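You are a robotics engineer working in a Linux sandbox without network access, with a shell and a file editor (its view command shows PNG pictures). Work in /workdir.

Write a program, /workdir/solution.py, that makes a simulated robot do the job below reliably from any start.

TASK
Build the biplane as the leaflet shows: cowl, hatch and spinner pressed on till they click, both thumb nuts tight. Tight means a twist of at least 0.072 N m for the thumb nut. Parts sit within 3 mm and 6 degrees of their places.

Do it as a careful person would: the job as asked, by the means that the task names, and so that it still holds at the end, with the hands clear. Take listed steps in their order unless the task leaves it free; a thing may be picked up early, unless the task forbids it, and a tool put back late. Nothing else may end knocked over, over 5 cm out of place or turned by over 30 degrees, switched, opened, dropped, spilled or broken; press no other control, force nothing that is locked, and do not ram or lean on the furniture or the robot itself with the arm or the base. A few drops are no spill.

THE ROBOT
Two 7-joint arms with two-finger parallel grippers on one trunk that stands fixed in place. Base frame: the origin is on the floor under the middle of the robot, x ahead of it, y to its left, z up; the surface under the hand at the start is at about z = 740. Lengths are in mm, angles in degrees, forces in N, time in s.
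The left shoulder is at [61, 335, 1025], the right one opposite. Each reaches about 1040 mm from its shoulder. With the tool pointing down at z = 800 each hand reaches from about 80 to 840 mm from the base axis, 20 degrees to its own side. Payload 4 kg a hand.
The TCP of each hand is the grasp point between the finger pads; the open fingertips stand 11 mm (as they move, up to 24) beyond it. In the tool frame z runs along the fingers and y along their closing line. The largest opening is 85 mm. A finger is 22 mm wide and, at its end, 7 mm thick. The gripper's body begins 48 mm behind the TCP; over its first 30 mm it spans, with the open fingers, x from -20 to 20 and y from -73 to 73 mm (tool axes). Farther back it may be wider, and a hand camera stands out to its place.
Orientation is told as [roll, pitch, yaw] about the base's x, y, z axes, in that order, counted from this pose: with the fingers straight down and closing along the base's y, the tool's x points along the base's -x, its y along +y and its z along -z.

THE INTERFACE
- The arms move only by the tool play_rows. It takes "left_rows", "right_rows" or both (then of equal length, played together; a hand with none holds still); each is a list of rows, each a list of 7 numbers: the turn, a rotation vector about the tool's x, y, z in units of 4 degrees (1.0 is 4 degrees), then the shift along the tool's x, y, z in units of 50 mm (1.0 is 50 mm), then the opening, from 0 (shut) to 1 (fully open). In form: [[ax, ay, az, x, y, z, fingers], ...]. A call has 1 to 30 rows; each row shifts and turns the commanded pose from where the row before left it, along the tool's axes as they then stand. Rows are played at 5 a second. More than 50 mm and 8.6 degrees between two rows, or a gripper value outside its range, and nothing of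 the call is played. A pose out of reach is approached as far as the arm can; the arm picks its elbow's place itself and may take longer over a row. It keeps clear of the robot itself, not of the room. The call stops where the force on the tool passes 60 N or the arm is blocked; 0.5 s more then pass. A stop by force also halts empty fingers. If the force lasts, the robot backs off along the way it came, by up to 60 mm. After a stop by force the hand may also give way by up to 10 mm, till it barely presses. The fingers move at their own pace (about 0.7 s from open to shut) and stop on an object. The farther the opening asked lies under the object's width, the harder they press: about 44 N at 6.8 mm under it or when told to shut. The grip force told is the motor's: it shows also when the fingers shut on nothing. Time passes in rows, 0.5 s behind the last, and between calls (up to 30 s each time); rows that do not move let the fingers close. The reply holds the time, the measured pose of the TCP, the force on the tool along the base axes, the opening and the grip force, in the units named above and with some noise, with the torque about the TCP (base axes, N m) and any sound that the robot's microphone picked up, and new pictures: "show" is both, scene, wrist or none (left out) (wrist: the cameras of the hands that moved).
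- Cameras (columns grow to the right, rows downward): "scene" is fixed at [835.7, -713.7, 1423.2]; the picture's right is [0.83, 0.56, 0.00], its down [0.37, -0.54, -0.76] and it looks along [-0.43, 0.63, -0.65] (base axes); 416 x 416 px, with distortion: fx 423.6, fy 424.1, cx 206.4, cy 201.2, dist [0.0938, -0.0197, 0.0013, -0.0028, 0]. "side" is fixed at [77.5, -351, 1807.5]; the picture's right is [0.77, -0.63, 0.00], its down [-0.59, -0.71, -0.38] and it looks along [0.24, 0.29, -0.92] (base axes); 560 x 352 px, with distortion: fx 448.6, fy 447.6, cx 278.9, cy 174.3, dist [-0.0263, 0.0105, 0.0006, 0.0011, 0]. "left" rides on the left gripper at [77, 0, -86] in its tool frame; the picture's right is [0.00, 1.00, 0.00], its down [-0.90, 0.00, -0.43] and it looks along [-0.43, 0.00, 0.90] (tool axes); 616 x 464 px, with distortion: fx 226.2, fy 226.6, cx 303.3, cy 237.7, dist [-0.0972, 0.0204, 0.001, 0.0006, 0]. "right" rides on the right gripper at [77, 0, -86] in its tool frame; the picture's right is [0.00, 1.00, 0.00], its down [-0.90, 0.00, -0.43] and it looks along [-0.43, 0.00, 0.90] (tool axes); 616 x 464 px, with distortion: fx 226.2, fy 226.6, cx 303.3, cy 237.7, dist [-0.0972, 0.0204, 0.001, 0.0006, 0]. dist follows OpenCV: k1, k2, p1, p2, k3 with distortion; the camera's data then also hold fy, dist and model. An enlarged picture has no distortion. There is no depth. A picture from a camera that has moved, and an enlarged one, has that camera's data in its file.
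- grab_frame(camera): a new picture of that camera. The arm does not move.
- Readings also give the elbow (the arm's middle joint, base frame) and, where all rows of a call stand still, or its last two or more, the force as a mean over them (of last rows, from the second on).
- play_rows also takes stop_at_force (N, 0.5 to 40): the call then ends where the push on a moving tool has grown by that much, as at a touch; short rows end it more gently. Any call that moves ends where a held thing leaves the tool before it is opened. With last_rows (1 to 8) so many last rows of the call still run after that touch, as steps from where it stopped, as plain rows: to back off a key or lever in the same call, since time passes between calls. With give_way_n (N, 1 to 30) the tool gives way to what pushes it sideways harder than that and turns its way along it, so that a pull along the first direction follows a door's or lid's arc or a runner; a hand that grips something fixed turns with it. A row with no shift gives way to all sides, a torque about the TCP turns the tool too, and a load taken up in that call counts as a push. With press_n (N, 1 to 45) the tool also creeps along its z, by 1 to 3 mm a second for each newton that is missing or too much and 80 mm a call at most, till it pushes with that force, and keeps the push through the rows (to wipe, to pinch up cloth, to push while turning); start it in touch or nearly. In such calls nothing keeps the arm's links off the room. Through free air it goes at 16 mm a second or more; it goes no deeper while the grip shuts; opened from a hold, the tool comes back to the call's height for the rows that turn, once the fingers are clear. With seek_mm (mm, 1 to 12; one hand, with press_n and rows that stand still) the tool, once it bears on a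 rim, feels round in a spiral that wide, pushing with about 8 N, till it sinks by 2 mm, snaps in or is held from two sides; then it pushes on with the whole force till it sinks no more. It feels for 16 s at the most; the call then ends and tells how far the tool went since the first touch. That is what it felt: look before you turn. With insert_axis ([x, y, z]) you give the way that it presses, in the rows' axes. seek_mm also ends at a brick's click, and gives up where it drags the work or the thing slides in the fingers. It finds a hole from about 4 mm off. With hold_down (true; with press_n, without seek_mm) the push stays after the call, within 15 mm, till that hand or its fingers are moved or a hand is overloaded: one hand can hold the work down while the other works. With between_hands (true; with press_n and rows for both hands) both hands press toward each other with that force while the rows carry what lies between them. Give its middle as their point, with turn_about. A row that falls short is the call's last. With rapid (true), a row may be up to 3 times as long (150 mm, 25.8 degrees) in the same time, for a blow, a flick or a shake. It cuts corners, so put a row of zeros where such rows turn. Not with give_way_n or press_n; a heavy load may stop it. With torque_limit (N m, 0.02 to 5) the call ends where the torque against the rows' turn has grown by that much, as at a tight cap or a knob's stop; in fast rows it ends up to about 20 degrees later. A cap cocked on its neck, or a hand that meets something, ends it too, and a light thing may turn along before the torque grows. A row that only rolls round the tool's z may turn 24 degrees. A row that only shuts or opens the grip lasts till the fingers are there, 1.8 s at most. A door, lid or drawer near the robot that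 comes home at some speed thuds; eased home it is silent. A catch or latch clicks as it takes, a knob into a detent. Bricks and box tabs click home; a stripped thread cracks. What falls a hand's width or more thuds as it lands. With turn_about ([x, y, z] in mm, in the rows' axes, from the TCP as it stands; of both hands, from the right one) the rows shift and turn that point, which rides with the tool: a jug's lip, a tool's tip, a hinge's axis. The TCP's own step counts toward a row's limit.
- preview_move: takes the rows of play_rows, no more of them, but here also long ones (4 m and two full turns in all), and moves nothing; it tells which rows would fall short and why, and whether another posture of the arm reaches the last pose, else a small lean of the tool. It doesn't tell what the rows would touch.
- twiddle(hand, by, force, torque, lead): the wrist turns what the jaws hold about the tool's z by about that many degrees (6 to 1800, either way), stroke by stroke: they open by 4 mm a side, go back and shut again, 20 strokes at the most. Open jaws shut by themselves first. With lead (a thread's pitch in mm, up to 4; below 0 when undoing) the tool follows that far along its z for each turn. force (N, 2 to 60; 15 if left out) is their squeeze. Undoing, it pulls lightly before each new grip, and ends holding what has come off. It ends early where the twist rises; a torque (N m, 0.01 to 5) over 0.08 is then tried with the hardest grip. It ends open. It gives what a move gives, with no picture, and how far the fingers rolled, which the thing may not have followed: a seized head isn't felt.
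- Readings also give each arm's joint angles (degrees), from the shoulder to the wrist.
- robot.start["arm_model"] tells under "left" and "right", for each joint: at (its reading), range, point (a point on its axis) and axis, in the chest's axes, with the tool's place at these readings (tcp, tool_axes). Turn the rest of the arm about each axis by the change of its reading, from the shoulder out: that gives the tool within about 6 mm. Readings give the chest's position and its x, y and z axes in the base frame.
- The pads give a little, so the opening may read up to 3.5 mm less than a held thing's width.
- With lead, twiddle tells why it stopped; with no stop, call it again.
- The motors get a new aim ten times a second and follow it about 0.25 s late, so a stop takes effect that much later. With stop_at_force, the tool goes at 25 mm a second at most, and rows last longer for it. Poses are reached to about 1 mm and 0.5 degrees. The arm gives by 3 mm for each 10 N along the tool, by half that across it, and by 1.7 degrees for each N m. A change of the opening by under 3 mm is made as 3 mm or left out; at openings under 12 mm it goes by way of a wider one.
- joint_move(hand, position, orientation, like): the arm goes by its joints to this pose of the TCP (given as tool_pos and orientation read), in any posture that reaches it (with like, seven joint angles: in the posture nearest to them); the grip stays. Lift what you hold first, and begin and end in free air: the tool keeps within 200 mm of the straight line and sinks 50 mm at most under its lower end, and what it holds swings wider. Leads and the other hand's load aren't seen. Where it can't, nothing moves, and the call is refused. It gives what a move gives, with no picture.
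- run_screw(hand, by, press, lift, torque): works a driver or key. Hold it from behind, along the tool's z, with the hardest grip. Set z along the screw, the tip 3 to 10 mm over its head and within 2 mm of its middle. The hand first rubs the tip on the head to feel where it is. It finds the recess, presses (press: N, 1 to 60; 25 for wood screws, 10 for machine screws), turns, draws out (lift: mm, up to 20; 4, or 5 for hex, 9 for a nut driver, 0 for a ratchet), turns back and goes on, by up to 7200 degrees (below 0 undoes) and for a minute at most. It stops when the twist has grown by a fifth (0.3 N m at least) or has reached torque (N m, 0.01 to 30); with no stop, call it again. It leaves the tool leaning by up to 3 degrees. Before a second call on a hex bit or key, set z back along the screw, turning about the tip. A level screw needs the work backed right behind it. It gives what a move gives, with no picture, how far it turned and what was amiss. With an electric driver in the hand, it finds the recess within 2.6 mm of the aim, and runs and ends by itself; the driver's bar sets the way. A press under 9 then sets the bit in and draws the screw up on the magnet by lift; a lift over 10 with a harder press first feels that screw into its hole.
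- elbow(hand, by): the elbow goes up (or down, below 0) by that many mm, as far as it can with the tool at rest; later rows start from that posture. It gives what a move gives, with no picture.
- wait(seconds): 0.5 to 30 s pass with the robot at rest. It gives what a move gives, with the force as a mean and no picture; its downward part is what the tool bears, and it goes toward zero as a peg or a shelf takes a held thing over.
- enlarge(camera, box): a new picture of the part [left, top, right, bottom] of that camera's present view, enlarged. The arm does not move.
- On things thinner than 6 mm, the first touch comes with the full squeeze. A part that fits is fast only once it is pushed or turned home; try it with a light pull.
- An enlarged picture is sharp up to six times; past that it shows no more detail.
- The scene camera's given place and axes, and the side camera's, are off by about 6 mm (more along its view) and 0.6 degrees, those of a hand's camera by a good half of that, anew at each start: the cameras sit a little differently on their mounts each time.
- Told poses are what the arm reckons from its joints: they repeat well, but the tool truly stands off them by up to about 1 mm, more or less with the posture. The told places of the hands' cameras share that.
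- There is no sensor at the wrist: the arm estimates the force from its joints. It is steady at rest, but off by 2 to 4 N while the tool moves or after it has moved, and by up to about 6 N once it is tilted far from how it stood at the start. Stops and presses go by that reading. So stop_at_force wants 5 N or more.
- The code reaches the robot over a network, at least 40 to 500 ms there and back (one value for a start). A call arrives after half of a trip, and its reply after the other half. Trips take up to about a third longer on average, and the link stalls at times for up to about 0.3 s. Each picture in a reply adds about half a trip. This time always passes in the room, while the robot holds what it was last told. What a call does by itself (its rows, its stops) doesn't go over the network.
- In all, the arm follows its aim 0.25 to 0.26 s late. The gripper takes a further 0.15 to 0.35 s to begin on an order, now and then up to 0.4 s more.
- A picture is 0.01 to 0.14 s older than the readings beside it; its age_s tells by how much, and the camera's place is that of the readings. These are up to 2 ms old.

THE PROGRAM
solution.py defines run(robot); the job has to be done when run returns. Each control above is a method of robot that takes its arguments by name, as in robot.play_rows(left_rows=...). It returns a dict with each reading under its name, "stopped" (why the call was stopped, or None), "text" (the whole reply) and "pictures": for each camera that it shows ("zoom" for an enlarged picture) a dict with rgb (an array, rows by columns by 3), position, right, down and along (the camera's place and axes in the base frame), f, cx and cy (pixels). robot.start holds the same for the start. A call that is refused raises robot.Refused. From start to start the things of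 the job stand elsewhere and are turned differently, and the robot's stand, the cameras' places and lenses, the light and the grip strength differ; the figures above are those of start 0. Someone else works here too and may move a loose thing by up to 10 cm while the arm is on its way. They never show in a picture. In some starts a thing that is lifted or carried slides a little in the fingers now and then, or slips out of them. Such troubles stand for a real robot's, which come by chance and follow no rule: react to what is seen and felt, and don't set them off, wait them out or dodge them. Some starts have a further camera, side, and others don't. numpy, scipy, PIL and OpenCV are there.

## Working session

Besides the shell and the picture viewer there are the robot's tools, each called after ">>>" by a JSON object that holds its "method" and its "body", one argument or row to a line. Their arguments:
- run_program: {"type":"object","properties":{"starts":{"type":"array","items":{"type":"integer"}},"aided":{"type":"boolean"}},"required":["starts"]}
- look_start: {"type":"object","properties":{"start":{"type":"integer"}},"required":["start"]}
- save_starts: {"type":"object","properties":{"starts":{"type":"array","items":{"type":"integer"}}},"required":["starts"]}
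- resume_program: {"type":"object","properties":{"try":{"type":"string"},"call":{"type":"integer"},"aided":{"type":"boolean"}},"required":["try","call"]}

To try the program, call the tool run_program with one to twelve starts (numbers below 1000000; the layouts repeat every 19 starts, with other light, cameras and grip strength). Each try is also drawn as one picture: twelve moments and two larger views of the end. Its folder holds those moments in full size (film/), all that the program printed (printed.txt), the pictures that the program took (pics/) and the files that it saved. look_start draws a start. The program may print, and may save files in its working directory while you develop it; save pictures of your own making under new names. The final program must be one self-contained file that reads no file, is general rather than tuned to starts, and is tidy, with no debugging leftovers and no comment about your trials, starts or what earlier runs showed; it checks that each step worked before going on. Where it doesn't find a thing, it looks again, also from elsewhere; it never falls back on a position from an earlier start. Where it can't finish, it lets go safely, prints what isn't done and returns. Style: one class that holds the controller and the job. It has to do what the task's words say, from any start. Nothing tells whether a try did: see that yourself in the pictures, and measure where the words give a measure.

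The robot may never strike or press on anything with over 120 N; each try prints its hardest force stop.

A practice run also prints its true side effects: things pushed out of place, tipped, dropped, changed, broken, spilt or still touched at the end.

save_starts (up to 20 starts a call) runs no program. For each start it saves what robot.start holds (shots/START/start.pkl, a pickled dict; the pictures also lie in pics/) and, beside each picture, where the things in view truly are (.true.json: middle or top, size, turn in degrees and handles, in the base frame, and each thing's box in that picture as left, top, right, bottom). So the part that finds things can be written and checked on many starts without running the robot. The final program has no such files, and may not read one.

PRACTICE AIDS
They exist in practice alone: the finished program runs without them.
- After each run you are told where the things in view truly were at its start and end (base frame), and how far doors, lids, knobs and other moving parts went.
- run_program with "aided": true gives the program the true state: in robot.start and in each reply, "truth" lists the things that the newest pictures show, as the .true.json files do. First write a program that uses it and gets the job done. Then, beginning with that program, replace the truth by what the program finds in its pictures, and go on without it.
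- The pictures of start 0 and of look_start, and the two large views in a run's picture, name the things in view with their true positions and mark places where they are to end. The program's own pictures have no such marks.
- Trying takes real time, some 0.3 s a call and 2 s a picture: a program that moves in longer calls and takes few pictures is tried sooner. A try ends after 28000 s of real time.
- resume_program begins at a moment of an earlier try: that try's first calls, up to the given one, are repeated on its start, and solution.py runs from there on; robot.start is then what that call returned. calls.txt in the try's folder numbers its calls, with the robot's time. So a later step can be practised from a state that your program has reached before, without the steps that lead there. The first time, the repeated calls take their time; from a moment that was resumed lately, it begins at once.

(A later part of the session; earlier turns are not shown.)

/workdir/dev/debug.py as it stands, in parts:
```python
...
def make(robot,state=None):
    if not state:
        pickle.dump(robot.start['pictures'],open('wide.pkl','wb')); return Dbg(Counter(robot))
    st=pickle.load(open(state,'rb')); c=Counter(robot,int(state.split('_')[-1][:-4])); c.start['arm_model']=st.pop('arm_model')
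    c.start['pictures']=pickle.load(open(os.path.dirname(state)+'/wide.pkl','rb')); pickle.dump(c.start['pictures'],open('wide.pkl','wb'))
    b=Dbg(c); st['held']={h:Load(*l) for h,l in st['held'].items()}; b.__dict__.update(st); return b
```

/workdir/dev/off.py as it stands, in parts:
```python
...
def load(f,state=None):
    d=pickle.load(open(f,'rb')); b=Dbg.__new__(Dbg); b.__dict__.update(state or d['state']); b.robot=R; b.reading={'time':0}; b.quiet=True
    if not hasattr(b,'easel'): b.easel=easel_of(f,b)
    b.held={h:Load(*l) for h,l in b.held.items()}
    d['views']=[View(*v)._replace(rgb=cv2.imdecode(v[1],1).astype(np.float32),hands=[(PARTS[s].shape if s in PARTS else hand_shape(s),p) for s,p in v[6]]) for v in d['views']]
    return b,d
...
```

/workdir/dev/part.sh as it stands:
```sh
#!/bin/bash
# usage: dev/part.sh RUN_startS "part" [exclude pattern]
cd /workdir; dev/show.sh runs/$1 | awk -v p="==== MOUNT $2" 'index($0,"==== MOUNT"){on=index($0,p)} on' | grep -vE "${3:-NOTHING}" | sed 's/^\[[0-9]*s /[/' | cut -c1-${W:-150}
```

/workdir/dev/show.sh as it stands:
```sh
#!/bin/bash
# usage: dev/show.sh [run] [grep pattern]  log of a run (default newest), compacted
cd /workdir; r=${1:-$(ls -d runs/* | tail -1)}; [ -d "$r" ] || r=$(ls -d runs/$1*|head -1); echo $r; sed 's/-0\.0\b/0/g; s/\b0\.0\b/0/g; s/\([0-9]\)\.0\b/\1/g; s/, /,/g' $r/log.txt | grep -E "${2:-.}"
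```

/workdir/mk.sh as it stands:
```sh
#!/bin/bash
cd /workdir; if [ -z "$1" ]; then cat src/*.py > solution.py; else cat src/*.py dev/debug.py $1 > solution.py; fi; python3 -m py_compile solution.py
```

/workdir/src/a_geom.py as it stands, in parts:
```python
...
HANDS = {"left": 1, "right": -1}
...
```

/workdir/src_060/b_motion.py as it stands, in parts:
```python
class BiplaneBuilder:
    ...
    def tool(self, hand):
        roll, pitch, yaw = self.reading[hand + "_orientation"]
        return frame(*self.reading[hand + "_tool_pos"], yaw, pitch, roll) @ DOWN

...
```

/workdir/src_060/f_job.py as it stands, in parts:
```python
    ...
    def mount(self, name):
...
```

```bash
cd /workdir && cat src/e_handle.py
```

```text
    # ---------------------------------------------------------------------------- taking a part

    def corners(self, name, pose):
        return apply(pose, PARTS[name].shape.corners)

    def room(self, name, tool, width, margin):
        """By how much the fingers can open round a part of this width; 0 if the hand does not fit."""
        things = self.scene(name) + [(GROUND, self.board)]

        def fits(opening):
            return clearance(apply(tool, hand_points(min(round(opening), FULL_OPENING))), things, 3) >= margin

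        if not fits(width) or clearance(points_of(things), [(WRIST, tool)], 3) < margin:
            return 0
        return next((gap for gap in (16, 10, 6) if fits(width + gap)), 0)

    def plans(self, name, lying, seat=None, beside=None, spare=False):
        """The ways to take a part as it lies and to bring it to its seat, best first, one from each side.
        Either may be None: that end is then in the air, where there may be another hand's grip beside it."""
        part, grips = PARTS[name], [grip for grip in grips_of(name) if grip.spare or not spare]
        tools, costs = np.reshape([grip.tool for grip in grips], (-1, 4, 4)), np.array([grip.cost for grip in grips])
        facing = (part.holds[0].pose @ DOWN)[:3, 0]     # the side on which the hand's camera had best be
        if is_nut(name) and lying is not None:          # so that the other camera sees it between the fingers
            facing = (0, HANDS[self.nearer_hands(lying[:3, 3])[0]], 0)
        options = []
        for pose, target in product(*([None] if each is None else [each @ turn for turn in part.alike]
                                      for each in (lying, seat))):
            cost = costs.copy()
            for end, most in ((pose, 62), (target, part.lean)):
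                if end is not None:
                    lean = angle_between((end @ tools)[:, :3, 2], DOWNWARD)
                    cost += np.where(lean < most, 0.4 * lean, np.inf)
            if target is not None:
                cost += 10 * (1 - (target @ tools)[:, :3, 0] @ seat[:3, :3] @ facing)
            if beside is not None:
                cost += 0.5 * angle_between(tools[:, :3, 2], beside.tool[:3, 2])
            options += [(cost[i], grips[i], pose, target) for i in np.flatnonzero(cost < np.inf)]
        options.sort(key=lambda option: option[0])
        rooms, offered = {}, []

        def room(end, grip, margin):
            if end is None:
                return 16
            key = ((end @ grip.tool).round(1) + 0).tobytes(), margin
            if key not in rooms:
                rooms[key] = self.room(name, end @ grip.tool, grip.width, margin)
            return rooms[key]

        for margin, seat_margin, least in ((2, 0.9, 10), (0.9, 0.9, 6), (0.9, -0.3, 6)):
            for _, grip, pose, target in options:
                turns = np.concatenate([(end @ grip.tool)[:3, :3] for end in (pose, target) if end is not None])
                if any(np.abs(turns - each).max() < 0.1 for each in offered):
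                    continue
                gap = room(target, grip, seat_margin) and room(pose, grip, margin)
                if gap >= least and (beside is None or hands_apart(grip, beside)):
                    offered.append(turns)
                    yield Plan(grip, pose, target, gap)

    def behind(self, tool, width):
        """The nearest pose behind this one from which the hand can go straight up."""
        poses = [tool @ frame(z=-back) for back in (45, 75, 110)]
        points = hand_points(min(round(width) + 6, FULL_OPENING)) + (0, 0, 4)
        return next((pose for pose in poses if not hidden(apply(pose, points), (0, 0, 1e6), self.scene()).any()),
                    poses[0])

    def choose(self, name, plans, hands=None):
        """The first plan that an arm can follow, with that hand and its route; None if there is none.  Those
        of a kind that has been tried twice are put back."""
        def kind(plan):
            lean = angle_between((plan.pose @ plan.grip.tool)[:3, 2], DOWNWARD)
            return round(awkwardness(name, plan.pose[2, :3]) / 30), round(lean / 15), plan.grip.width

        hands = hands or self.nearer_hands(self.poses[name][:3, 3], name)
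        for hand in filter(self.wound_up, hands):
            self.park(hand)
        while batch := list(islice(plans, 8)):
            for hand, plan in product(hands, sorted(batch, key=lambda each: self.tried.count(kind(each)) // 2)):
                self.park(self.other(hand))
                grasp = plan.pose @ plan.grip.tool
                later = None if plan.target is None else self.deepest(name, plan.target @ plan.grip.tool)
                legs = self.route(hand, self.behind(grasp, plan.grip.width + plan.gap), [grasp], later)
                if legs:
                    self.tried.append(kind(plan))
                    return hand, plan, legs
        return None

    def approach(self, hand, plan, legs):
        self.opening[hand] = min(plan.grip.width + plan.gap, FULL_OPENING)
        legs = legs + [(plan.pose @ plan.grip.tool @ frame(z=-45), None)]
        self.require(self.follow(hand, legs), "the arm did not get to the part")
        self.rest(hand)

    def close_on(self, hand, name, pose, grip):
        """Goes in from just behind a part and grips it."""
        grasp = pose @ grip.tool
        self.move(hand, grasp @ frame(z=-35))
        if not self.move(hand, grasp, 4, stop_at_force=8):
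            for each in [each for each in self.poses if each not in self.mounted and PARTS[each].stand is None]:
                self.lose(each)
            raise RuntimeError(f"the fingers met something on their way to the {name}")
        self.set_fingers(hand, 0)
        self.require(max(1.5, grip.width - 4) < self.width(hand) < grip.width + min(4, 1 + grip.width / 8),
                     f"the fingers missed the {name}")
        x, _, z = (inv(self.tool(hand)) @ grasp)[:3, 3]
        self.held[hand] = Load(name, frame(x, 0, z) @ inv(grip.tool), self.width(hand))

    def grasp(self, hand, name, plan, legs):
        """Grips a part by a plan, after a last look at it from close by."""
        self.approach(hand, plan, legs)
        view, middle = self.look(hand, self.corners(name, plan.pose)), frame(*middle_at(name, plan.pose))
        fit = self.fit([view], name, plan.pose, (2.5, 2.5, 0.3, 0.2, 0.2, 3), middle)
        if fit.score < 0.75:
            leaning = self.fit([view], name, plan.pose, (2.5, 2.5, 0.8, 4, 4, 4), middle)
            fit = leaning if leaning.score > fit.score + 0.12 else fit
        self.lose(name)
        out_of_sight = fit.doubt == np.inf
        self.require(fit.score >= GOOD_FIT or out_of_sight, f"the {name} is not where it was")
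        self.close_on(hand, name, fit.pose, plan.grip)
        del self.lost[name]

    def way_out(self, hand):
        """The shift that takes a gripped part off its peg or seat, or from under what hangs over it."""
        name, held, width = self.held[hand]
        part, pose = PARTS[name], self.aim[hand] @ held
        places = [self.plane @ part.seat] + ([self.board @ part.stand] if part.way == AFT else [])
        if any(norm((pose - place)[:3, 3]) < part.depth + 3 for place in places):
            return self.way_in(name) * -max(18, part.depth + 4)
        points = np.r_[apply(pose, part.shape.points), apply(self.aim[hand], hand_points(round(width)))]
        others = points_of(self.scene())

        def covered(shift):
            return any(hidden(others, (0, 0, -1e6), [(part.shape, shifted(pose, shift + play))]).any()
                       for play in ring((0, 0, 0), 2, count=6))

        def free(shift):
            return min(clearance(points + shift * (share, share, 1), self.scene(), 10) for share in (0.3, 0.6, 1))

        for distance in (15, 30, 45, 70) if covered(np.zeros(3)) else ():
            shifts = [shift for shift in ring((0, 0, 3), distance, count=12) if not covered(shift) and free(shift) > 0]
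            if shifts:
                return max(shifts, key=free)
        return np.zeros(3)

    def pick(self, hand, name, plan, legs):
        self.grasp(hand, name, plan, legs)
        start, shift = self.aim[hand], self.way_out(hand)
        for goal in (raised(start, shift[2]), shifted(start, shift), raised(shifted(start, shift), 24)):
            if not np.allclose(goal, self.aim[hand]):
                self.move(hand, goal, 3.5)

    # ------------------------------------------------------------------ bettering how a part lies

    def finished_plane(self):
        """The (shape, pose) of the parts as they will sit on the plane."""
        return [(part.shape, self.plane @ part.seat) for part in PARTS.values()]

    def free_spots(self, hand):
        """Three places on the mat, handy for this hand, with much room round them now and later."""
        things, home = self.scene() + self.finished_plane(), (430, HANDS[hand] * 150, self.board[2, 3])
        spots = [apply(self.board, (x, y, 0)) for x in range(-100, 161, 20) for y in range(-340, 341, 20)]
        spots.sort(key=lambda spot: 0.1 * norm(spot - home)
                   - clearance([spot + (0, 0, z) for z in (5, 30, 116)], things, 80))
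        chosen = []
        for spot in spots:
            if len(chosen) < 3 and all(norm(spot - each) > 70 for each in chosen):
                chosen.append(spot)
        return chosen

    def resting_places(self, hand):
        """The poses in which a hand's load can be laid down, best first.  A wing goes back on its rests."""
        name, held, width = self.held[hand]
        part, places = PARTS[name], []
        if name.endswith(("wing", "tailplane")) and angle_between(inv(held)[2, :3], DOWNWARD) < 50:
            places.append((-1, self.board @ part.stand))
        for (rank, spot), (cost, pose) in product(enumerate(self.free_spots(hand)), ways_down(name, held, width)):
            for spin in range(-150, 181, 30):
                place = frame(*spot, heading(self.aim[hand] @ DOWN) + spin) @ pose
                inward = place[1, 2] * np.sign(self.board[1, 3] - spot[1])     # to right it, a hand comes from its top
                places.append((cost + 8 * rank + abs(spin) / 30 + 10 * (1 + inward), place))
        for cost, place in sorted(places, key=lambda entry: entry[0]):
            tool, load = place @ inv(held), apply(place, part.shape.points)
            points = np.r_[load, apply(tool, hand_points(round(width) + 10))]
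            if (self.room(name, tool, width, 0) and (cost < 0 or clearance(load, self.scene()) > 8)
                    and all(clearance(points + (0, 0, z), self.scene(), 6) > 5 for z in range(20, 140, 12))):
                yield place

    def lay_down(self, hand):
        """Lowers what the hand holds onto a free place, or else where it is, and lets go."""
        name, held, _ = self.held[hand]
        self.park(self.other(hand))
        blocked = []
        for place in islice(self.resting_places(hand), 120):
            goal, spot = place @ inv(held), middle_at(name, place)
            legs = all(norm(spot - each) > 50 for each in blocked) and self.route(hand, raised(goal, 15), [goal])
            if legs and self.follow(hand, legs[:-1]):
                if self.move(hand, raised(goal, 15), 5, stop_at_force=10):
                    break
                blocked.append(spot)
        else:
            goal = raised(self.aim[hand], self.board[2, 3] - self.aim[hand][2, 3])
        self.rest(hand)
        self.push(hand, raised(goal, -4))
        self.release(hand)
        self.lose(name)
        self.withdraw(hand)

    def shift(self, name):
        """Lays a part down in a better posture or on a better place; False if no hand can get at it."""
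        def cost(plan):
            down = min(cost for cost, _ in ways_down(name, inv(plan.grip.tool), plan.grip.width))
            lean = angle_between((plan.pose @ plan.grip.tool)[:3, 2], DOWNWARD)
            return down + plan.grip.cost / 2 + lean / 8 - plan.gap

        choice = self.choose(name, iter(sorted(self.plans(name, self.poses[name]), key=cost)))
        if choice:
            hand, plan, legs = choice
            self.pick(hand, name, plan, legs)
            self.lay_down(hand)
        return choice is not None

    def sweeps(self, name):
        """The ways to push a part into the open with the shut fingers, best first: the tool's pose behind
        it, and the push."""
        part = PARTS[name].shape, self.poses[name]
        points, middle = apply(part[1], part[0].points), middle_at(name, part[1])
        things, fingers = self.scene(name) + [(GROUND, self.board)], hand_points(0)
        level, top = max(self.ground(middle), points[:, 2].min() - 3), points[:, 2].max()
        touching, sweeps = clearance(points, things, 0), []

        def merit(push):
            astray = max(beyond_mat(apply(inv(self.board), middle + push)), -30)
            return 2 * clearance(points + push, self.scene(name), 20) - astray - norm(push) / 10

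        for yaw in range(0, 360, 18):
            way = frame(yaw=yaw)[:3, 0]
            free = list(takewhile(lambda step: clearance(points + step, things) > touching - 0.5 - norm(step) / 25,
                                  np.outer(range(9, 226, 9), way)))
            if len(free) < 5:
                continue
            push = max(free[4:], key=merit)
            for turn, lean in product(range(0, 360, 90), (0, 30, -30, 55)):
                tool = frame(yaw=yaw + turn, pitch=lean) @ DOWN
                cloud = apply(tool, fingers)
                tips = cloud[cloud[:, 2] < cloud[:, 2].min() + 3]
                for height in np.arange(level + 1, max(top - 2, level + 1.1), 4):
                    place = np.r_[middle[:2] - tips.mean(axis=0)[:2], height - tips[:, 2].min()]
                    low = (cloud + place)[cloud[:, 2] + place[2] < top + 2]
                    place -= way * ((low @ way).max() - (points @ way).min() + 3)
                    swept = np.concatenate([cloud + place + push * share for share in np.linspace(0, 1, 14)])
                    if clearance(swept, things, 3) > 1.5 and clearance(swept, [part], 0) < -1.2:
                        sweeps.append((merit(push) - abs(lean) / 3 - (height - level), shifted(tool, place), push))
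                        break
        return [sweep[1:] for sweep in sorted(sweeps, key=lambda sweep: -sweep[0])]

    def nudge(self, name):
        """Pushes a part that no grip fits round into the open; False if that cannot be done either."""
        def kind(push):
            return tuple(np.rint(push / norm(push)))

        sweeps = sorted(self.sweeps(name), key=lambda sweep: self.tried.count(kind(sweep[1])))
        for hand, (start, push) in product(self.nearer_hands(self.poses[name][:3, 3]), sweeps[:40]):
            self.park(self.other(hand))
            self.opening[hand] = 0.0
            if self.travel(hand, start @ frame(z=-35), [start, shifted(start, push)]):
                self.tried.append(kind(push))
< truncated lines 267-385 >
...ame(*pose[:2, 3], self.board[2, 3], heading(pose))
            slide = self.board[:3, 0] * (along - np.clip(along, -1.5, 1.5))
            self.board = shifted(self.board, slide)
            for name in set(self.poses) - set(self.mounted):
                self.poses[name] = shifted(self.poses[name], slide)
        for name in self.mounted:
            self.poses[name] = pose @ inv(self.plane) @ self.poses[name]
        self.plane = pose

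    def in_chocks(self, pose):
        _, across, height, roll, _, yaw = to_step(inv(self.board) @ pose)
        return abs(across) < 6 and height < 2 and abs(roll) < 1.5 and abs(yaw) < 2

    def watch(self, hand, name, pose, seat=None):
        """Brings this free hand's camera to where it sees a part from the side, clear of the other hand,
        which may be about to take it from this pose to a seat; False if it cannot."""
        other = self.other(hand)
        body = hand_shape(round(self.width(other)), None)
        busy = [(body, self.tool(other)), (PARTS[name].shape, pose)]
        if seat is not None:
            busy.append((body, seat @ inv(pose) @ self.tool(other)))
        options = []
        for swing, tilt in product((0, 25, -25), (22, 8)):
            yaw = heading(self.plane) + HANDS[hand] * (swing - 90)
            tool = self.viewpoint(hand, middle_at(name, pose), 310, yaw, tilt, 38)
            view = self.planned_view(hand, tool)
            seen, _ = self.edge_points(view, PARTS[name].shape, pose, self.in_the_way(view, name), 1)
            if clearance(apply(tool, hand_points(FULL_OPENING)), busy + self.scene()) >= 20:
                options.append((len(seen) * (1 - abs(swing) / 200) * (1 + tilt / 60), tool))
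        self.opening[hand] = FULL_OPENING
        options.sort(key=lambda option: -option[0])
        return any(self.travel(hand, tool) for _, tool in options)

    def look_at_seat(self, hand, name, pose):
        """A picture of a part and of the edges that lie nearest to its seat, both lengthwise and across."""
        onto, (stood, offset) = PARTS[name].onto, self.carrier(name)
        view = self.planned_view(hand, self.tool(hand))
        points, directions = self.edge_points(view, shape_of(onto), stood, self.in_the_way(view, onto), 1)
        order = np.argsort(norm(points - middle_at(name, offset), axis=1))
        marks = [points[order[np.abs(directions[order, axis]) > 0.8][:80]] for axis in (0, 1)]
        return self.look(hand, np.r_[self.corners(name, pose), apply(stood, np.concatenate(marks))], 6)

    def sight(self, hand, name, pose, watched):
        """Pictures of a part at or near its seat, the more telling one first, and that seat, all as this hand's
        arm reckons places."""
        onto, (stood, offset) = PARTS[name].onto, self.carrier(name)
        views = [self.look_at_seat(each, name, pose) for each in (hand, self.other(hand))[:1 + watched]]

        def fit(view, guess, play):
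            spread = play, play, 0.4 if view.hand == hand else 0.8, 0.3, 0.3, play / 3
            return self.fit([view], onto, guess, spread, guess @ offset)

        for play in (1.5, 6):
            fits = [fit(view, stood, play) for view in views]
            seen = [each for each in fits if each.score >= GOOD_FIT + 0.05 and each.doubt < 1]
            if seen:
                break
        self.require(seen, f"the {onto} is not to be seen in its place")
        best = min(seen, key=lambda each: max(each.doubt, 0.6))
        fits = [each if each is best else fit(view, best.pose, 1.2) for view, each in zip(views, fits)]
        poses = [each.pose if each.score >= GOOD_FIT else best.pose for each in fits]
        stood = poses[0]
        views = [view._replace(camera=stood @ inv(each) @ view.camera) for view, each in zip(views, poses)]
        if onto in PARTS:
            self.move_plane(shifted(self.plane, ((stood - self.poses[onto]) @ offset)[:3, 3] * (1, 1, 0)))
            self.poses[onto] = stood
        else:
            self.move_plane(stood)
        seat = levelled(stood @ offset) if is_nut(name) else stood @ offset
        return views if best is fits[0] else views[::-1], seat

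    def measure_load(self, hand, views, unsure=False):
        """Finds how the part really lies in the fingers, where it may have slid or turned."""
        load, tool = self.held[hand], next(view.tool for view in views if view.hand == hand)
        pads = tool @ frame(z=fingertip(load.width) - 6)
        swivel = 0.05 if is_nut(load.name) else 1      # a nut's lean is not to be seen in the dark
        rocking = 5 if unsure or load.width > 40 or load.name == "motor" else 0.6      # thin edges, or a round body
        skew = 4 if unsure else 0.8

        def fit(guess, spread):
            return self.fit(views, load.name, guess, np.repeat((1, swivel), 3) * spread, pads)

        best = first = fit(tool @ load.pose, (2, 0.4, 2, 0.4, 3, 0.4))
        for turn in (0, -14, 14, -30, 30) if first.score < 0.78 else ():
            rough = fit(pads @ frame(pitch=turn * swivel) @ inv(pads) @ tool @ load.pose, (5, 0.5, 5, rocking, 7, skew))
            fine = fit(rough.pose, (1, 0.3, 1, rocking / 4, 1.5, skew / 3))
            if fine.score > first.score + 0.05 and fine.support > best.support:
                best = fine
        if views[0].hand != hand:       # its place is then wanted as the other camera has it
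            other = self.fit(views[:1], load.name, best.pose, (1, 1, 1, 0.05, 0.05, 0.05), pads)
            best = best._replace(pose=other.pose) if other.score >= GOOD_FIT + 0.05 else best
        change = to_step(inv(pads) @ best.pose @ inv(tool @ load.pose) @ pads)
        slid = norm(change[:3]) > 3 or norm(change[3:]) > 4
        self.held[hand] = load._replace(pose=inv(tool) @ best.pose)
        self.require(best.score >= GOOD_FIT + (0.12 if slid else -0.05), f"the {load.name} is unclear in the fingers")

    def carrier_gave_way(self, hand, name):
        """Whether a part has tipped the plane instead of going into its slot."""
        onto, (stood, offset) = PARTS[name].onto, self.carrier(name)
        views = [self.look_at_seat(hand, name, stood @ offset)]
        fit = self.fit(views, onto, stood, (0.6, 1.5, 0.5, 2.5, 0.3, 0.5), self.plane)
        return fit.score < GOOD_FIT or ((stood - fit.pose) @ offset)[2, 3] > 2.5

    def drive_home(self, hand, goal):
        """Pushes the part in, feeling its way where it sticks, and gives how far it stays short of goal."""
        name = self.held[hand].name
        part, way, left = PARTS[name], self.way_in(name), np.inf
        self.rest(hand)
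        self.clicked = False
        for _ in range(6):
            self.push(hand, self.deepest(name, goal))
            before, left = left, (goal - self.tool(hand))[:3, 3] @ way
            if left < part.short or left > before - 1 or part.way[1] and not has_entered(name, left):
                break
            self.wiggle(hand, way, 1.6 if left > part.depth - 3 else 1.3 if part.click else 0.6)
        if part.click and (left < part.short or self.clicked):
            self.press(hand, goal, way, part.click)
            left = min(left, (goal - self.tool(hand))[:3, 3] @ way)
        self.move(hand, shifted(goal, -way * left), 5)
        return left

    def lower_upper_wing(self, hand, goal):
        """Like drive_home.  As the lower wings droop, the struts lean outward; so once on its studs the wing
        goes down at one end after the other, each time drawn to that side."""
        left = self.drive_home(hand, raised(goal, 11)) + 11
        if has_entered("upper wing", left):
            seat = goal @ self.held[hand].pose
            for y, z, roll in ((2, 7, 0), (2, 4.3, -1.4), (-2, 4.3, -1.4), (-2, 1.5, 0), (0, 1, 0)):
                self.move(hand, seat @ frame(0, y, z, roll=roll) @ inv(seat) @ goal, 0.6)
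        return left

    def feed(self, hand, goal):
        """Puts the part in from just before its seat; False if it did not enter.  What has entered is not
        pulled out again, as the plane might come along."""
        name = self.held[hand].name
        part = PARTS[name]
        for distance in (5, 2):
            self.rest(hand)
            self.move(hand, shifted(goal, -self.way_in(name) * (part.depth + distance)), 2)
        left = (self.lower_upper_wing if name == "upper wing" else self.drive_home)(hand, goal)
        entered = left < part.short or has_entered(name, left)
        return self.fast or entered and not (part.beyond < 0 and self.carrier_gave_way(hand, name))

    def insert(self, hand, plan):
        """Lines the part up by both cameras and puts it in; if it does not go, anew and a little aside."""
        name = self.held[hand].name
        part, way = PARTS[name], self.way_in(name)
        turn, goal = inv(self.plane @ part.seat) @ plan.target, plan.target @ inv(self.held[hand].pose)
        for unwind, forth in product((False, True), (1, -1, 0)):
            aside = self.plane[:3, :3] @ np.multiply(part.aside, (forth, 1, 1))
            lookout = shifted(goal, aside - way * (part.depth + 12))
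            if unwind and forth == 1:
                self.park(hand, True)
            if self.travel(hand, lookout, [self.deepest(name, goal)]):
                break
        else:
            raise RuntimeError("the arm did not get to the plane")
        watched = self.watch(self.other(hand), name, lookout @ self.held[hand].pose, plan.target)
        across = self.plane[:3, [axis for axis in (2, 0, 1) if not part.way[axis]]]
        for size, aside in product((1.1, 2.2), ((0, 0), (1, 0), (-1, 0), (0, 1), (0, -1))):
            self.rest(hand)
            views, seat = self.sight(hand, name, self.tool(hand) @ self.held[hand].pose, watched)
            self.measure_load(hand, views)
            goal = shifted(seat @ turn @ inv(self.held[hand].pose), across @ aside * size)
            self.require(self.room(name, goal, self.held[hand].width, -1 - size * any(aside)),
                         f"the {name} lies askew in the fingers")
            hover = shifted(goal, -way * (part.depth + 8))
            above = raised(hover, max(0, lookout[2, 3] - hover[2, 3]))
            self.require(self.follow(hand, [(above, None), (hover, None)]), "the arm did not get to the seat")
            if self.feed(hand, goal):
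                return watched
            self.move(hand, hover, 3)
            self.follow(hand, [(above, None), (lookout, None)])
        raise RuntimeError(f"the {name} does not go home")

    def release(self, hand):
        load = self.held.pop(hand)
        self.poses[load.name] = self.tool(hand) @ load.pose
        self.set_fingers(hand, load.width + np.clip(self.room(load.name, self.tool(hand), load.width, 0.5), 6, 10))

    def withdraw(self, hand):
        self.move(hand, self.behind(self.aim[hand], self.width(hand)), 8)

    def hold_plane(self, hand):
        """Grips the upper wing across its chord, near its tip, with the hand leaning away from the plane.  The
        grip also sets the wing square on its studs."""
        side, chord, wing = HANDS[hand], PARTS["upper wing"].holds[0].width, self.poses["upper wing"]
        tip, skew = frame(5, side * 136, 2), np.clip(heading(wing) - heading(self.plane), -1, 1)
        self.opening[hand] = chord + 18
        for lean in (45, 52, 38):
            grip = tip @ frame(yaw=-90 * side, pitch=-lean) @ DOWN @ frame(z=9 - fingertip(chord))
            tool = wing @ grip
            if self.room("upper wing", tool, chord, 2) and self.travel(hand, tool @ frame(z=-45), [tool]):
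                break
        else:
            raise RuntimeError(f"the {hand} hand cannot get at the upper wing")
        self.rest(hand)
        view = self.look(hand, apply(wing @ tip, box(-30, 30, -50, 30, 0, 6)))
        fit = self.fit([view], "upper wing", wing, (2, 1, 0.7, 0.1, 0.1, 0.2), wing @ tip)
        tool = (fit.pose if fit.score >= GOOD_FIT else wing) @ frame(yaw=-skew) @ grip
        self.move(hand, tool @ frame(z=-30))
        self.rest(hand)
        self.require(self.move(hand, tool, 4, stop_at_force=8), "the fingers met the upper wing")
        self.set_fingers(hand, 0)
        self.require(abs(self.width(hand) - chord) < 4, "the fingers missed the upper wing")

    def straighten(self, hand):
        """Takes the strut on this side by its edges, pushes the lower wing home with it and leans it inward, so
        that its tab passes under its slot in the upper wing."""
        name = hand + " strut"
        plans = (plan for plan in self.plans(name, self.plane @ PARTS[name].seat) if plan.grip.width > 10)
        choice = self.choose(name, plans, [hand])
        self.require(choice, f"no hand can get at the {name}")
        _, plan, legs = choice
        self.approach(hand, plan, legs)
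        self.close_on(hand, name, plan.pose, plan.grip)
        inward = self.way_in(hand + " wing")
        self.push(hand, shifted(self.aim[hand], inward * 7))
        foot = frame(*(self.tool(hand) @ self.held[hand].pose)[:3, 3] - inward, heading(self.plane))
        start = shifted(self.tool(hand), -inward)
        for lean in (0, 3.8, 1.5):
            self.move(hand, foot @ frame(roll=HANDS[hand] * lean) @ inv(foot) @ start, 0.3)
        self.release(hand)
        self.withdraw(hand)

    def turn_nut(self, hand, way=1):
        """Runs a nut down its stud, till the wrist has felt the full twist twice in a row; with a way of -1 it
        is slackened instead.  The other hand keeps the plane from turning along."""
        helper, load = self.other(hand), self.held[hand]
        self.hold_plane(helper)
        del self.held[hand]
        self.poses[load.name] = first = self.aim[hand] @ load.pose
        start = self.aim[hand] @ frame(load.pose[0, 3])     # the tool on the nut's axis
        stood, offset = self.carrier(load.name)
        thread = np.clip((first - stood @ offset)[2, 3] + 0.5, 0, THREAD)
        goes, force, torque = (14, 15, TIGHT) if way > 0 else (2, 40, 2 * TIGHT)
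        turned, stops = 0.0, 0
        for _ in range(goes):
            self.note(self.robot.twiddle(hand=hand, by=way * (90 if stops else 450), force=force, torque=torque,
                                         lead=way * PITCH))
            self.aim[hand], self.opening[hand] = self.tool(hand), load.width + 9
            turned += way * abs(float(self.reading.get("fingers rolled") or 0))
            sunk = min(turned / 360 * PITCH, thread)
            self.poses[load.name] = raised(first, -sunk)
            stopped = self.reading["stopped"] or ""
            stops = stops + 1 if "torque" in stopped else 0
            if stops == 2 or "nothing" in stopped:
                break
            spin = heading(self.tool(hand) @ DOWN) - heading(start @ DOWN)
            self.move(hand, start @ frame(z=sunk, yaw=-spin), 2)
        self.fast = stops == 2
        self.set_fingers(helper, self.width(helper) + 18)
        self.withdraw(helper)
        self.require(self.fast or way < 0, f"the {load.name} does not get tight")
```

```bash
cd /workdir && grep -n "CHECKPOINT" runs/061_start272/log.txt | tail -5; W=170 dev/part.sh 061_start272 spinner | head -90; ls runs/061_start272/film
```

```text
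453:[1230s c773] CHECKPOINT before right strut call 773 real 1082 cpu 130
474:[1281s c807] CHECKPOINT before upper wing call 807 real 1114 cpu 132
513:[1350s c856] CHECKPOINT before left nut call 856 real 1157 cpu 137
548:[1636s c907] CHECKPOINT before right nut call 907 real 1471 cpu 139
594:[1952s c981] CHECKPOINT end call 981 real 1905 cpu 143
[c373] ==== MOUNT spinner
[c378] PLAN spinner right grip [-12,0,-6,0,0,0] gap 16 from [-52.2,-340,30,0,-3.5,0] lean 4 to [-95.8,0,44,0,0,0.2] 0.7s
[c381] fit123 spinner 1.00 doubt 0.22 d [1.1,-0.4,0,0,0,0.4]
[c384] fingers right 0 -> 16 38.3
[c384] way out [-18,0,0]
[c387] carry spinner [57,71,36] 0.6s
[c391] watch True [-53,149,148] [0.1,-22.2,-115]
[c394] fit124 motor 0.97 doubt 0.47 d [0.6,0,0.1,0,0,0]
[c394] fit125 motor 0.95 doubt 0.87 d [0.1,-0.2,-0.2,0,0,-0.1]
[c394] fit126 motor 0.96 doubt 0.79 d [-0.5,0,-0.2,0,-0.1,0]
[c394] fit127 spinner 0.59 doubt 0.16 d [5.3,-0.1,1,0,0.1,0]
[c394] fit128 spinner 0.55 doubt 0.20 d [5.7,-0.2,0.9,0,-1.4,0]
[c394] fit129 spinner 0.61 doubt 0.15 d [-0.2,0,0.2,0,0.2,0]
[c394] fit130 spinner 0.59 doubt 0.20 d [5.8,0.5,1.6,0,3.9,-0.1]
[c394] fit131 spinner 0.67 doubt 0.18 d [-0.2,0.1,0.1,0,0.1,0]
[c394] fit132 spinner 0.76 doubt 0.17 d [3.1,0.1,0.5,0,7.4,0]
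[c394] fit133 spinner 0.78 doubt 0.14 d [0,0,0,0,0,0]
[c394] fit134 spinner 0.61 doubt 0.19 d [2.6,-0.4,1.2,0,-9.3,0.1]
[c394] fit135 spinner 0.63 doubt 0.18 d [0,-0.1,0,0,-0.2,0]
[c394] fit136 spinner 0.80 doubt 0.20 d [2.8,0.1,0.3,0,-6.3,0]
[c394] fit137 spinner 0.78 doubt 0.16 d [0.1,0,0,0,-0.4,0]
[c395] feed clearance -0.42
[c402] push stopped left [10.3,-0.9,-0.5] dF [0,0,0] w 15.6
[c403] wiggle 1.6 [1,-0.9,0.1] [-1,1,0]
[c405] push stopped left [8.4,-1.1,0.2] dF [0,0,-1] w 15.6
[c406] wiggle 1.6 [0.3,-0.8,0.1] [0,0,0]
[c408] push stopped left [7.6,-0.6,-1.1] dF [1,0,0] w 15.6
[c414] fit138 motor 0.78 doubt 0.49 d [2.3,-1.5,0.2,0,0,0]
[c414] fit139 motor 0.95 doubt 0.91 d [0.7,-2,0.5,0,0,-0.1]
[c414] fit140 motor 0.92 doubt 0.81 d [-1.6,-0.5,0.5,0,0,0]
[c414] fit141 spinner 0.78 doubt 0.16 d [-0.6,0,1,0,-1.7,0]
[c414] fit142 spinner 0.75 doubt 0.17 d [-0.8,0,1.2,0,-1.6,0]
[c414] fit143 spinner 0.76 doubt 0.16 d [0.1,0,-0.1,0,-0.5,0]
[c414] fit144 spinner 0.71 doubt 0.22 d [0,0,1.2,0,6.2,0]
[c414] fit145 spinner 0.70 doubt 0.18 d [0,0,0,0,0.1,0]
[c414] fit146 spinner 0.68 doubt 0.22 d [-1.5,0,1.1,0,-10.4,-0.1]
[c414] fit147 spinner 0.69 doubt 0.19 d [0.1,0,0,0,-0.3,0]
[c414] fit148 spinner 0.65 doubt 0.20 d [2,0.3,0.6,0,2.2,0]
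[c414] fit149 spinner 0.70 doubt 0.16 d [0,0,0.1,0,-0.1,0]
[c414] fit150 spinner 0.61 doubt 0.36 d [-3.2,-0.2,-3.1,0,-0.3,0]
[c414] fit151 spinner 0.66 doubt 0.18 d [0.6,0,-0.6,0,-0.5,0]
[c415] feed clearance -0.12
[c422] push stopped left [10.5,0.1,0] dF [0,0,1] w 15.6
[c423] wiggle 1.6 [0.4,-0.3,0] [0,1,0]
[c425] push stopped left [9.8,0.1,0.3] dF [0,0,1] w 15.6
[c431] fit152 motor 0.97 doubt 0.49 d [-0.1,-1,0,0,0,0]
[c431] fit153 motor 0.85 doubt 0.89 d [-1.5,-1.3,0.5,0,0,0]
[c431] fit154 motor 0.84 doubt 0.80 d [-1.5,-0.4,0.4,0,0,0]
[c431] fit155 spinner 0.76 doubt 0.20 d [-0.1,0,0.1,0,-0.4,0]
[c431] fit156 spinner 0.76 doubt 0.21 d [-0.1,0,0.2,0,-0.3,0.1]
[c431] fit157 spinner 0.76 doubt 0.18 d [0,0,0,0,0,0]
[c431] fit158 spinner 0.67 doubt 0.28 d [0.6,-0.1,0.2,0,9,0]
[c431] fit159 spinner 0.70 doubt 0.20 d [0,0,0,0,0.1,0]
[c431] fit160 spinner 0.72 doubt 0.24 d [-0.7,0,0.1,0,-10.2,0]
[c431] fit161 spinner 0.73 doubt 0.19 d [0.1,0,0,0,-0.4,0]
[c431] fit162 spinner 0.66 doubt 0.19 d [3,-0.2,0,0,5.5,0.2]
[c431] fit163 spinner 0.64 doubt 0.17 d [-0.1,0,0.1,0,0.1,0]
[c431] fit164 spinner 0.69 doubt 0.42 d [1.6,-0.1,-8.3,0,-4.5,0]
[c431] fit165 spinner 0.66 doubt 0.24 d [0,0,-0.1,0,-0.1,0]
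[c432] feed clearance 0.47
[c439] push stopped left [9,-0.4,0.5] dF [-1,0,0] w 15.6
[c440] wiggle 1.6 [0.3,-0.9,-0.4] [1,1,1]
[c442] push stopped left [7.9,0.1,-0.2] dF [-1,0,0] w 15.6
[c443] wiggle 1.6 [0.8,0,-0.7] [0,0,0]
[c444] push free left [2.9,-0.4,0.4] dF [-3,0,0] w 15.6
[c455] press False 1.2/1 1.3/3 1.3/3 1.4/4 2/5 2.5/5 2.5/5 2.9/7 3.3/7 4.8/4 9.1/-0
[c456] RELEASE spinner rel seat [8.9,0.6,-0.4,-0.4,-1.3,-0.5]
[c457] fingers right 22 -> 22.8 0.1
[c457] !! PATH right -0.13 0 hand of 6
[c461] fit166 motor 0.69 doubt 0.54 d [-1.1,0.4,0,0,0,0.1]
[c461] fit167 motor 0.80 doubt 0.90 d [-1.9,-0.1,0,0,-0.1,0]
[c461] fit168 motor 0.81 doubt 0.81 d [-0.7,-0.4,0.1,0,-0.1,0]
[c461] fit169 spinner 0.31 doubt 0.31 d [-0.3,-0.5,-1.6,0,0.2,-0.4]
[c461] fit170 spinner 0.20 doubt 0.70 d [-1.7,-4,-4.3,-0.1,-0.9,-2.5]
[c466] watch True [-164,147,147] [0,-22.1,-64.8]
[c468] fit171 motor 0.96 doubt 0.60 d [-0.3,-0.2,0.1,0,-0.1,0]
[c468] fit172 spinner 0.39 doubt 1.18 d [-0.8,0.4,-1.1,0,0.1,0.2]
[c468] fit173 spinner 0.36 doubt 3.10 d [-4.6,-1.2,-1.5,0.1,-0.1,0.6]
[c472] watch True [-93,-167,148] [0.1,-22,89.8]
[c474] fit174 motor 0.94 doubt 0.65 d [0.2,-0.4,0,0,0,0.1]
[c474] fit175 spinner 0.55 doubt 1.28 d [-0.6,0.8,1.5,-0.1,-0.2,0.5]
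[c474] fit176 spinner 0.59 doubt 3.10 d [-0.6,1.1,2.2,-0.1,-0.1,0.7]
[c474] PUSH HOME spinner [0.53,2.46,0.74]
[c478] PLAN spinner left grip [-12,0,-6,0,0,0] gap 16 from [-95.6,-0.9,46.5,-0.4,-1.4,1] lean 1 to [-95.1,-2.8,44,0,0,0.2] 0.9s
[c482] fit177 spinner 0.19 doubt 0.63 d [-3.5,7.2,0,0,0,1.2]
[c482] fit178 spinner 0.17 doubt 0.79 d [-3.4,7.1,-0.2,-0.1,0.2,1.9]
[c482] !! TROUBLE spinner RuntimeError('the spinner is not where it was')
[c483] fingers left 38 -> 38 0
[c496] fit179 fuselage 0.96 doubt 0.11 d [-0.5,-0.9,0.5,-0.5,0.1,0.8]
[c496] fit180 fuselage 0.96 doubt 0.10 d [0,-0.1,0.1,-0.1,0,0]
00_0s.png
01_52s.png
02_106s.png
03_185s.png
04_312s.png
05_482s.png
06_662s.png
07_865s.png
08_1071s.png
09_1325s.png
10_1646s.png
11_1952s.png
```

```bash
cd /workdir && sed -n 120,200p dev/debug.py; grep -n "c42[0-9]\]" runs/061_start271/log.txt | cut -c1-200; sed -n 420,430p runs/061_start271/calls.txt | cut -c1-150; ls runs/061_start271/f11[5-9]* runs/061_start271/state_*
```

```text
        try: return super().attempt(name)
        except Exception as e:
            self.log('!! TROUBLE',name,repr(e)[:300]); self.tr=None
            if not isinstance(e,RuntimeError): self.log(traceback.format_exc())
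            self.ntrouble+=1
            if self.ntrouble>self.maxtrouble: raise KeyError('too many troubles')
            raise
    def mount(self,name):
        self.ntrouble=0; self.checkpoint('before '+name); self.log('==== MOUNT',name); r=super().mount(name)
        if name in self.poses: self.log('==== DONE',name,r,'rel seat',to_step(inv(self.plane@PARTS[name].seat)@self.poses[name]).round(1))
        return r
class Counter:
    def __init__(s,r,n=0): s._r=r; s.n=n; s.start=dict(r.start); s.Refused=r.Refused; s.lasttext=''
    def __getattr__(s,k):
        f=getattr(s._r,k)
        def g(**a):
            s.n+=1; r=f(**a); s.lasttext=r['text']
            extra={a_:str(b)[:110].split('; the commanded')[0] for a_,b in r.items() if k!='enlarge' and not any(a_.startswith(p) for p in('stopped in','stops so','left_','right_','chest','time','text','pictures','truth','left joints','right joints','left hand would','right hand would')) and b}
            if 'as much as was asked' in extra.get('stopped',''): del extra['stopped']
            if extra and k!='preview_move':
                with open('log.txt','a') as fh: print(f'   c{s.n} {k}',extra,*([r[a['hand']+x] for x in('_tool_pos','_orientation')] if k=='twiddle' else []),file=fh)
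            return r
        return g
def make(robot,state=None):
    if not state:
        pickle.dump(robot.start['pictures'],open('wide.pkl','wb')); return Dbg(Counter(robot))
    st=pickle.load(open(state,'rb')); c=Counter(robot,int(state.split('_')[-1][:-4])); c.start['arm_model']=st.pop('arm_model')
    c.start['pictures']=pickle.load(open(os.path.dirname(state)+'/wide.pkl','rb')); pickle.dump(c.start['pictures'],open('wide.pkl','wb'))
    b=Dbg(c); st['held']={h:Load(*l) for h,l in st['held'].items()}; b.__dict__.update(st); return b
206:[649s c425] fit105 fuselage 0.87 doubt 0.11 d [1.6, 0.8, 1.2, 0.0, 0.1, 0.1]
207:[649s c425] fit106 fuselage 0.88 doubt 0.10 d [-0.0, -0.0, 0.2, -0.0, 0.0, -0.0]
208:[649s c425] fit107 fuselage 0.86 doubt 0.11 d [0.6, -0.0, 1.4, -0.0, 0.1, -0.2]
209:[649s c425] fit108 fuselage 0.85 doubt 0.11 d [-0.0, 0.0, 0.0, 0.0, 0.0, -0.0]
210:[649s c425] fit109 fuselage 0.78 doubt 0.12 d [0.6, -0.0, 1.5, -0.1, 0.1, 9.8]
211:[649s c425] fit110 fuselage 0.78 doubt 0.11 d [-0.0, -0.0, 0.0, -0.0, 0.0, 0.0]
212:[649s c425] fit111 fuselage 0.74 doubt 0.12 d [0.6, 0.0, 1.4, 0.1, 0.2, -10.3]
213:[649s c425] fit112 fuselage 0.74 doubt 0.12 d [0.0, -0.1, 0.0, -0.0, -0.0, -0.0]
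214:[649s c425] fit113 fuselage 0.35 doubt 0.25 d [3.0, -2.0, 0.6, -0.7, -0.9, 11.8]
215:[649s c425] fit114 fuselage 0.70 doubt 0.12 d [-1.8, 2.5, 1.0, 0.8, 0.9, 8.0]
216:[649s c425] fit115 fuselage 0.28 doubt 0.32 d [5.6, -3.3, 1.6, -1.5, 0.0, -3.5]
217:[649s c425] fit116 fuselage 0.30 doubt 0.29 d [0.3, -1.0, 0.4, -0.1, -0.0, 0.2]
218:[649s c425] PLANE [1.5, 0.7, 0.0, 0.0, 0.0, 0.1] True
420 644.0 s wait
421 644.2 s enlarge
422 644.4 s preview_move
423 647.5 s play_rows
424 648.6 s wait
425 648.8 s enlarge
426 650.3 s preview_move
427 653.4 s play_rows
428 654.5 s wait
429 654.6 s enlarge
430 655.1 s preview_move
runs/061_start271/f115_fuselage.pkl
runs/061_start271/f115_fuselage_0.jpg
runs/061_start271/f115_fuselage_1.jpg
runs/061_start271/f116_fuselage.pkl
runs/061_start271/f116_fuselage_0.jpg
runs/061_start271/f116_fuselage_1.jpg
runs/061_start271/f117_Rtailplane.pkl
runs/061_start271/f117_Rtailplane_0.jpg
runs/061_start271/f117_Rtailplane_1.jpg
runs/061_start271/f118_fuselage.pkl
runs/061_start271/f118_fuselage_0.jpg
runs/061_start271/f118_fuselage_1.jpg
runs/061_start271/f119_fuselage.pkl
runs/061_start271/f119_fuselage_0.jpg
runs/061_start271/f119_fuselage_1.jpg
runs/061_start271/state_160.pkl
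runs/061_start271/state_193.pkl
runs/061_start271/state_239.pkl
runs/061_start271/state_279.pkl
runs/061_start271/state_311.pkl
runs/061_start271/state_348.pkl
runs/061_start271/state_398.pkl
runs/061_start271/state_484.pkl
runs/061_start271/state_63.pkl
```

```bash
cd /workdir && python3 - <<'E'
import pickle
d=pickle.load(open('runs/061_start271/f117_Rtailplane.pkl','rb'))
s=dict(d['state']); s['arm_model']=pickle.load(open('runs/061_start271/state_398.pkl','rb'))['arm_model']
print(s['held'], list(s['poses']), s['mounted'], list(s['lost']))
pickle.dump(s,open('runs/061_start271/state_425.pkl','wb'))
E
cat > dev/r4.py <<'E'
def run(robot):
    b=make(robot,'/workdir/runs/061_start271/state_425.pkl'); b.aim={h:b.tool(h) for h in HANDS}; b.tried=[]
    b.mount('tailplane') and b.mount('fin')
E
./mk.sh dev/r4.py
```

```text
{} ['fin', 'left wing', 'right wing', 'left strut', 'right strut', 'upper wing', 'left nut', 'right nut', 'battery', 'receiver', 'hatch', 'cowl', 'motor', 'propeller', 'spinner'] ['battery', 'receiver', 'hatch', 'cowl', 'motor', 'propeller', 'spinner'] []
```

>>> {"method": "resume_program", "body": {
  "try": "061_start271",
  "call": 425
}}

```text
start 271: the program ran to its end; ended at 773 s after 75 calls; force stops 0; side effects: none; picture: runs/062_start271/film.png
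truly, at the start (base frame, mm): lower wing middle [543.0, 332.0, 768.0], turned -90.0 degrees; lower wing middle [463.0, -261.0, 768.0], turned -90.0 degrees; wing strut middle [476.0, 170.0, 799.0], turned -90.0 degrees; wing strut middle [476.0, -100.0, 799.0], turned -90.0 degrees; upper wing middle [543.0, -205.0, 768.0], turned -90.0 degrees; tailplane middle [464.0, 340.0, 766.0], turned -90.0 degrees; tail fin middle [545.0, 214.0, 781.0], turned -90.0 degrees; micro receiver middle [246.0, 133.0, 762.0], turned -151.0 degrees; two-cell battery middle [348.0, -123.0, 764.0], turned -121.0 degrees; nose motor middle [337.0, 270.0, 768.0], turned -90.0 degrees; small propeller middle [359.0, 370.0, 782.0], turned -90.0 degrees; thumb nut middle [297.0, -298.0, 758.0], turned -140.0 degrees; thumb nut middle [253.0, -305.0, 758.0], turned 144.0 degrees; top cowl middle [274.0, 286.0, 761.0], turned 4.0 degrees; canopy hatch middle [248.0, -225.0, 766.0], turned -142.0 degrees; spinner cone middle [319.0, -305.0, 781.0], turned -90.0 degrees
truly, at the end (base frame, mm): lower wing middle [543.0, 332.0, 768.0], turned -90.0 degrees; lower wing middle [463.0, -261.0, 768.0], turned -90.0 degrees; wing strut middle [476.0, 170.0, 799.0], turned -90.0 degrees; wing strut middle [476.0, -100.0, 799.0], turned -90.0 degrees; upper wing middle [543.0, -205.0, 768.0], turned -90.0 degrees; tailplane middle [544.0, 35.0, 815.0], turned -90.0 degrees; tail fin middle [550.0, 35.0, 835.0], turned -90.0 degrees; micro receiver middle [341.0, 36.0, 816.0], turned 90.0 degrees; two-cell battery middle [444.0, 35.0, 813.0], turned 90.0 degrees; nose motor middle [301.0, 36.0, 796.0], turned -90.0 degrees; small propeller middle [289.0, 36.0, 796.0], turned -90.0 degrees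; thumb nut middle [297.0, -298.0, 758.0], turned -140.0 degrees; thumb nut middle [253.0, -305.0, 758.0], turned 144.0 degrees; top cowl middle [342.0, 36.0, 822.0], turned -90.0 degrees; canopy hatch middle [445.0, 35.0, 826.0], turned 90.0 degrees; spinner cone middle [276.0, 36.0, 796.0], turned -90.0 degrees
```

```bash
cd /workdir && cp -r src src_063 && ./mk.sh && wc -l solution.py && grep -n "pickle\|open(\|imwrite\|truth" solution.py
```

```text
2286 solution.py
```

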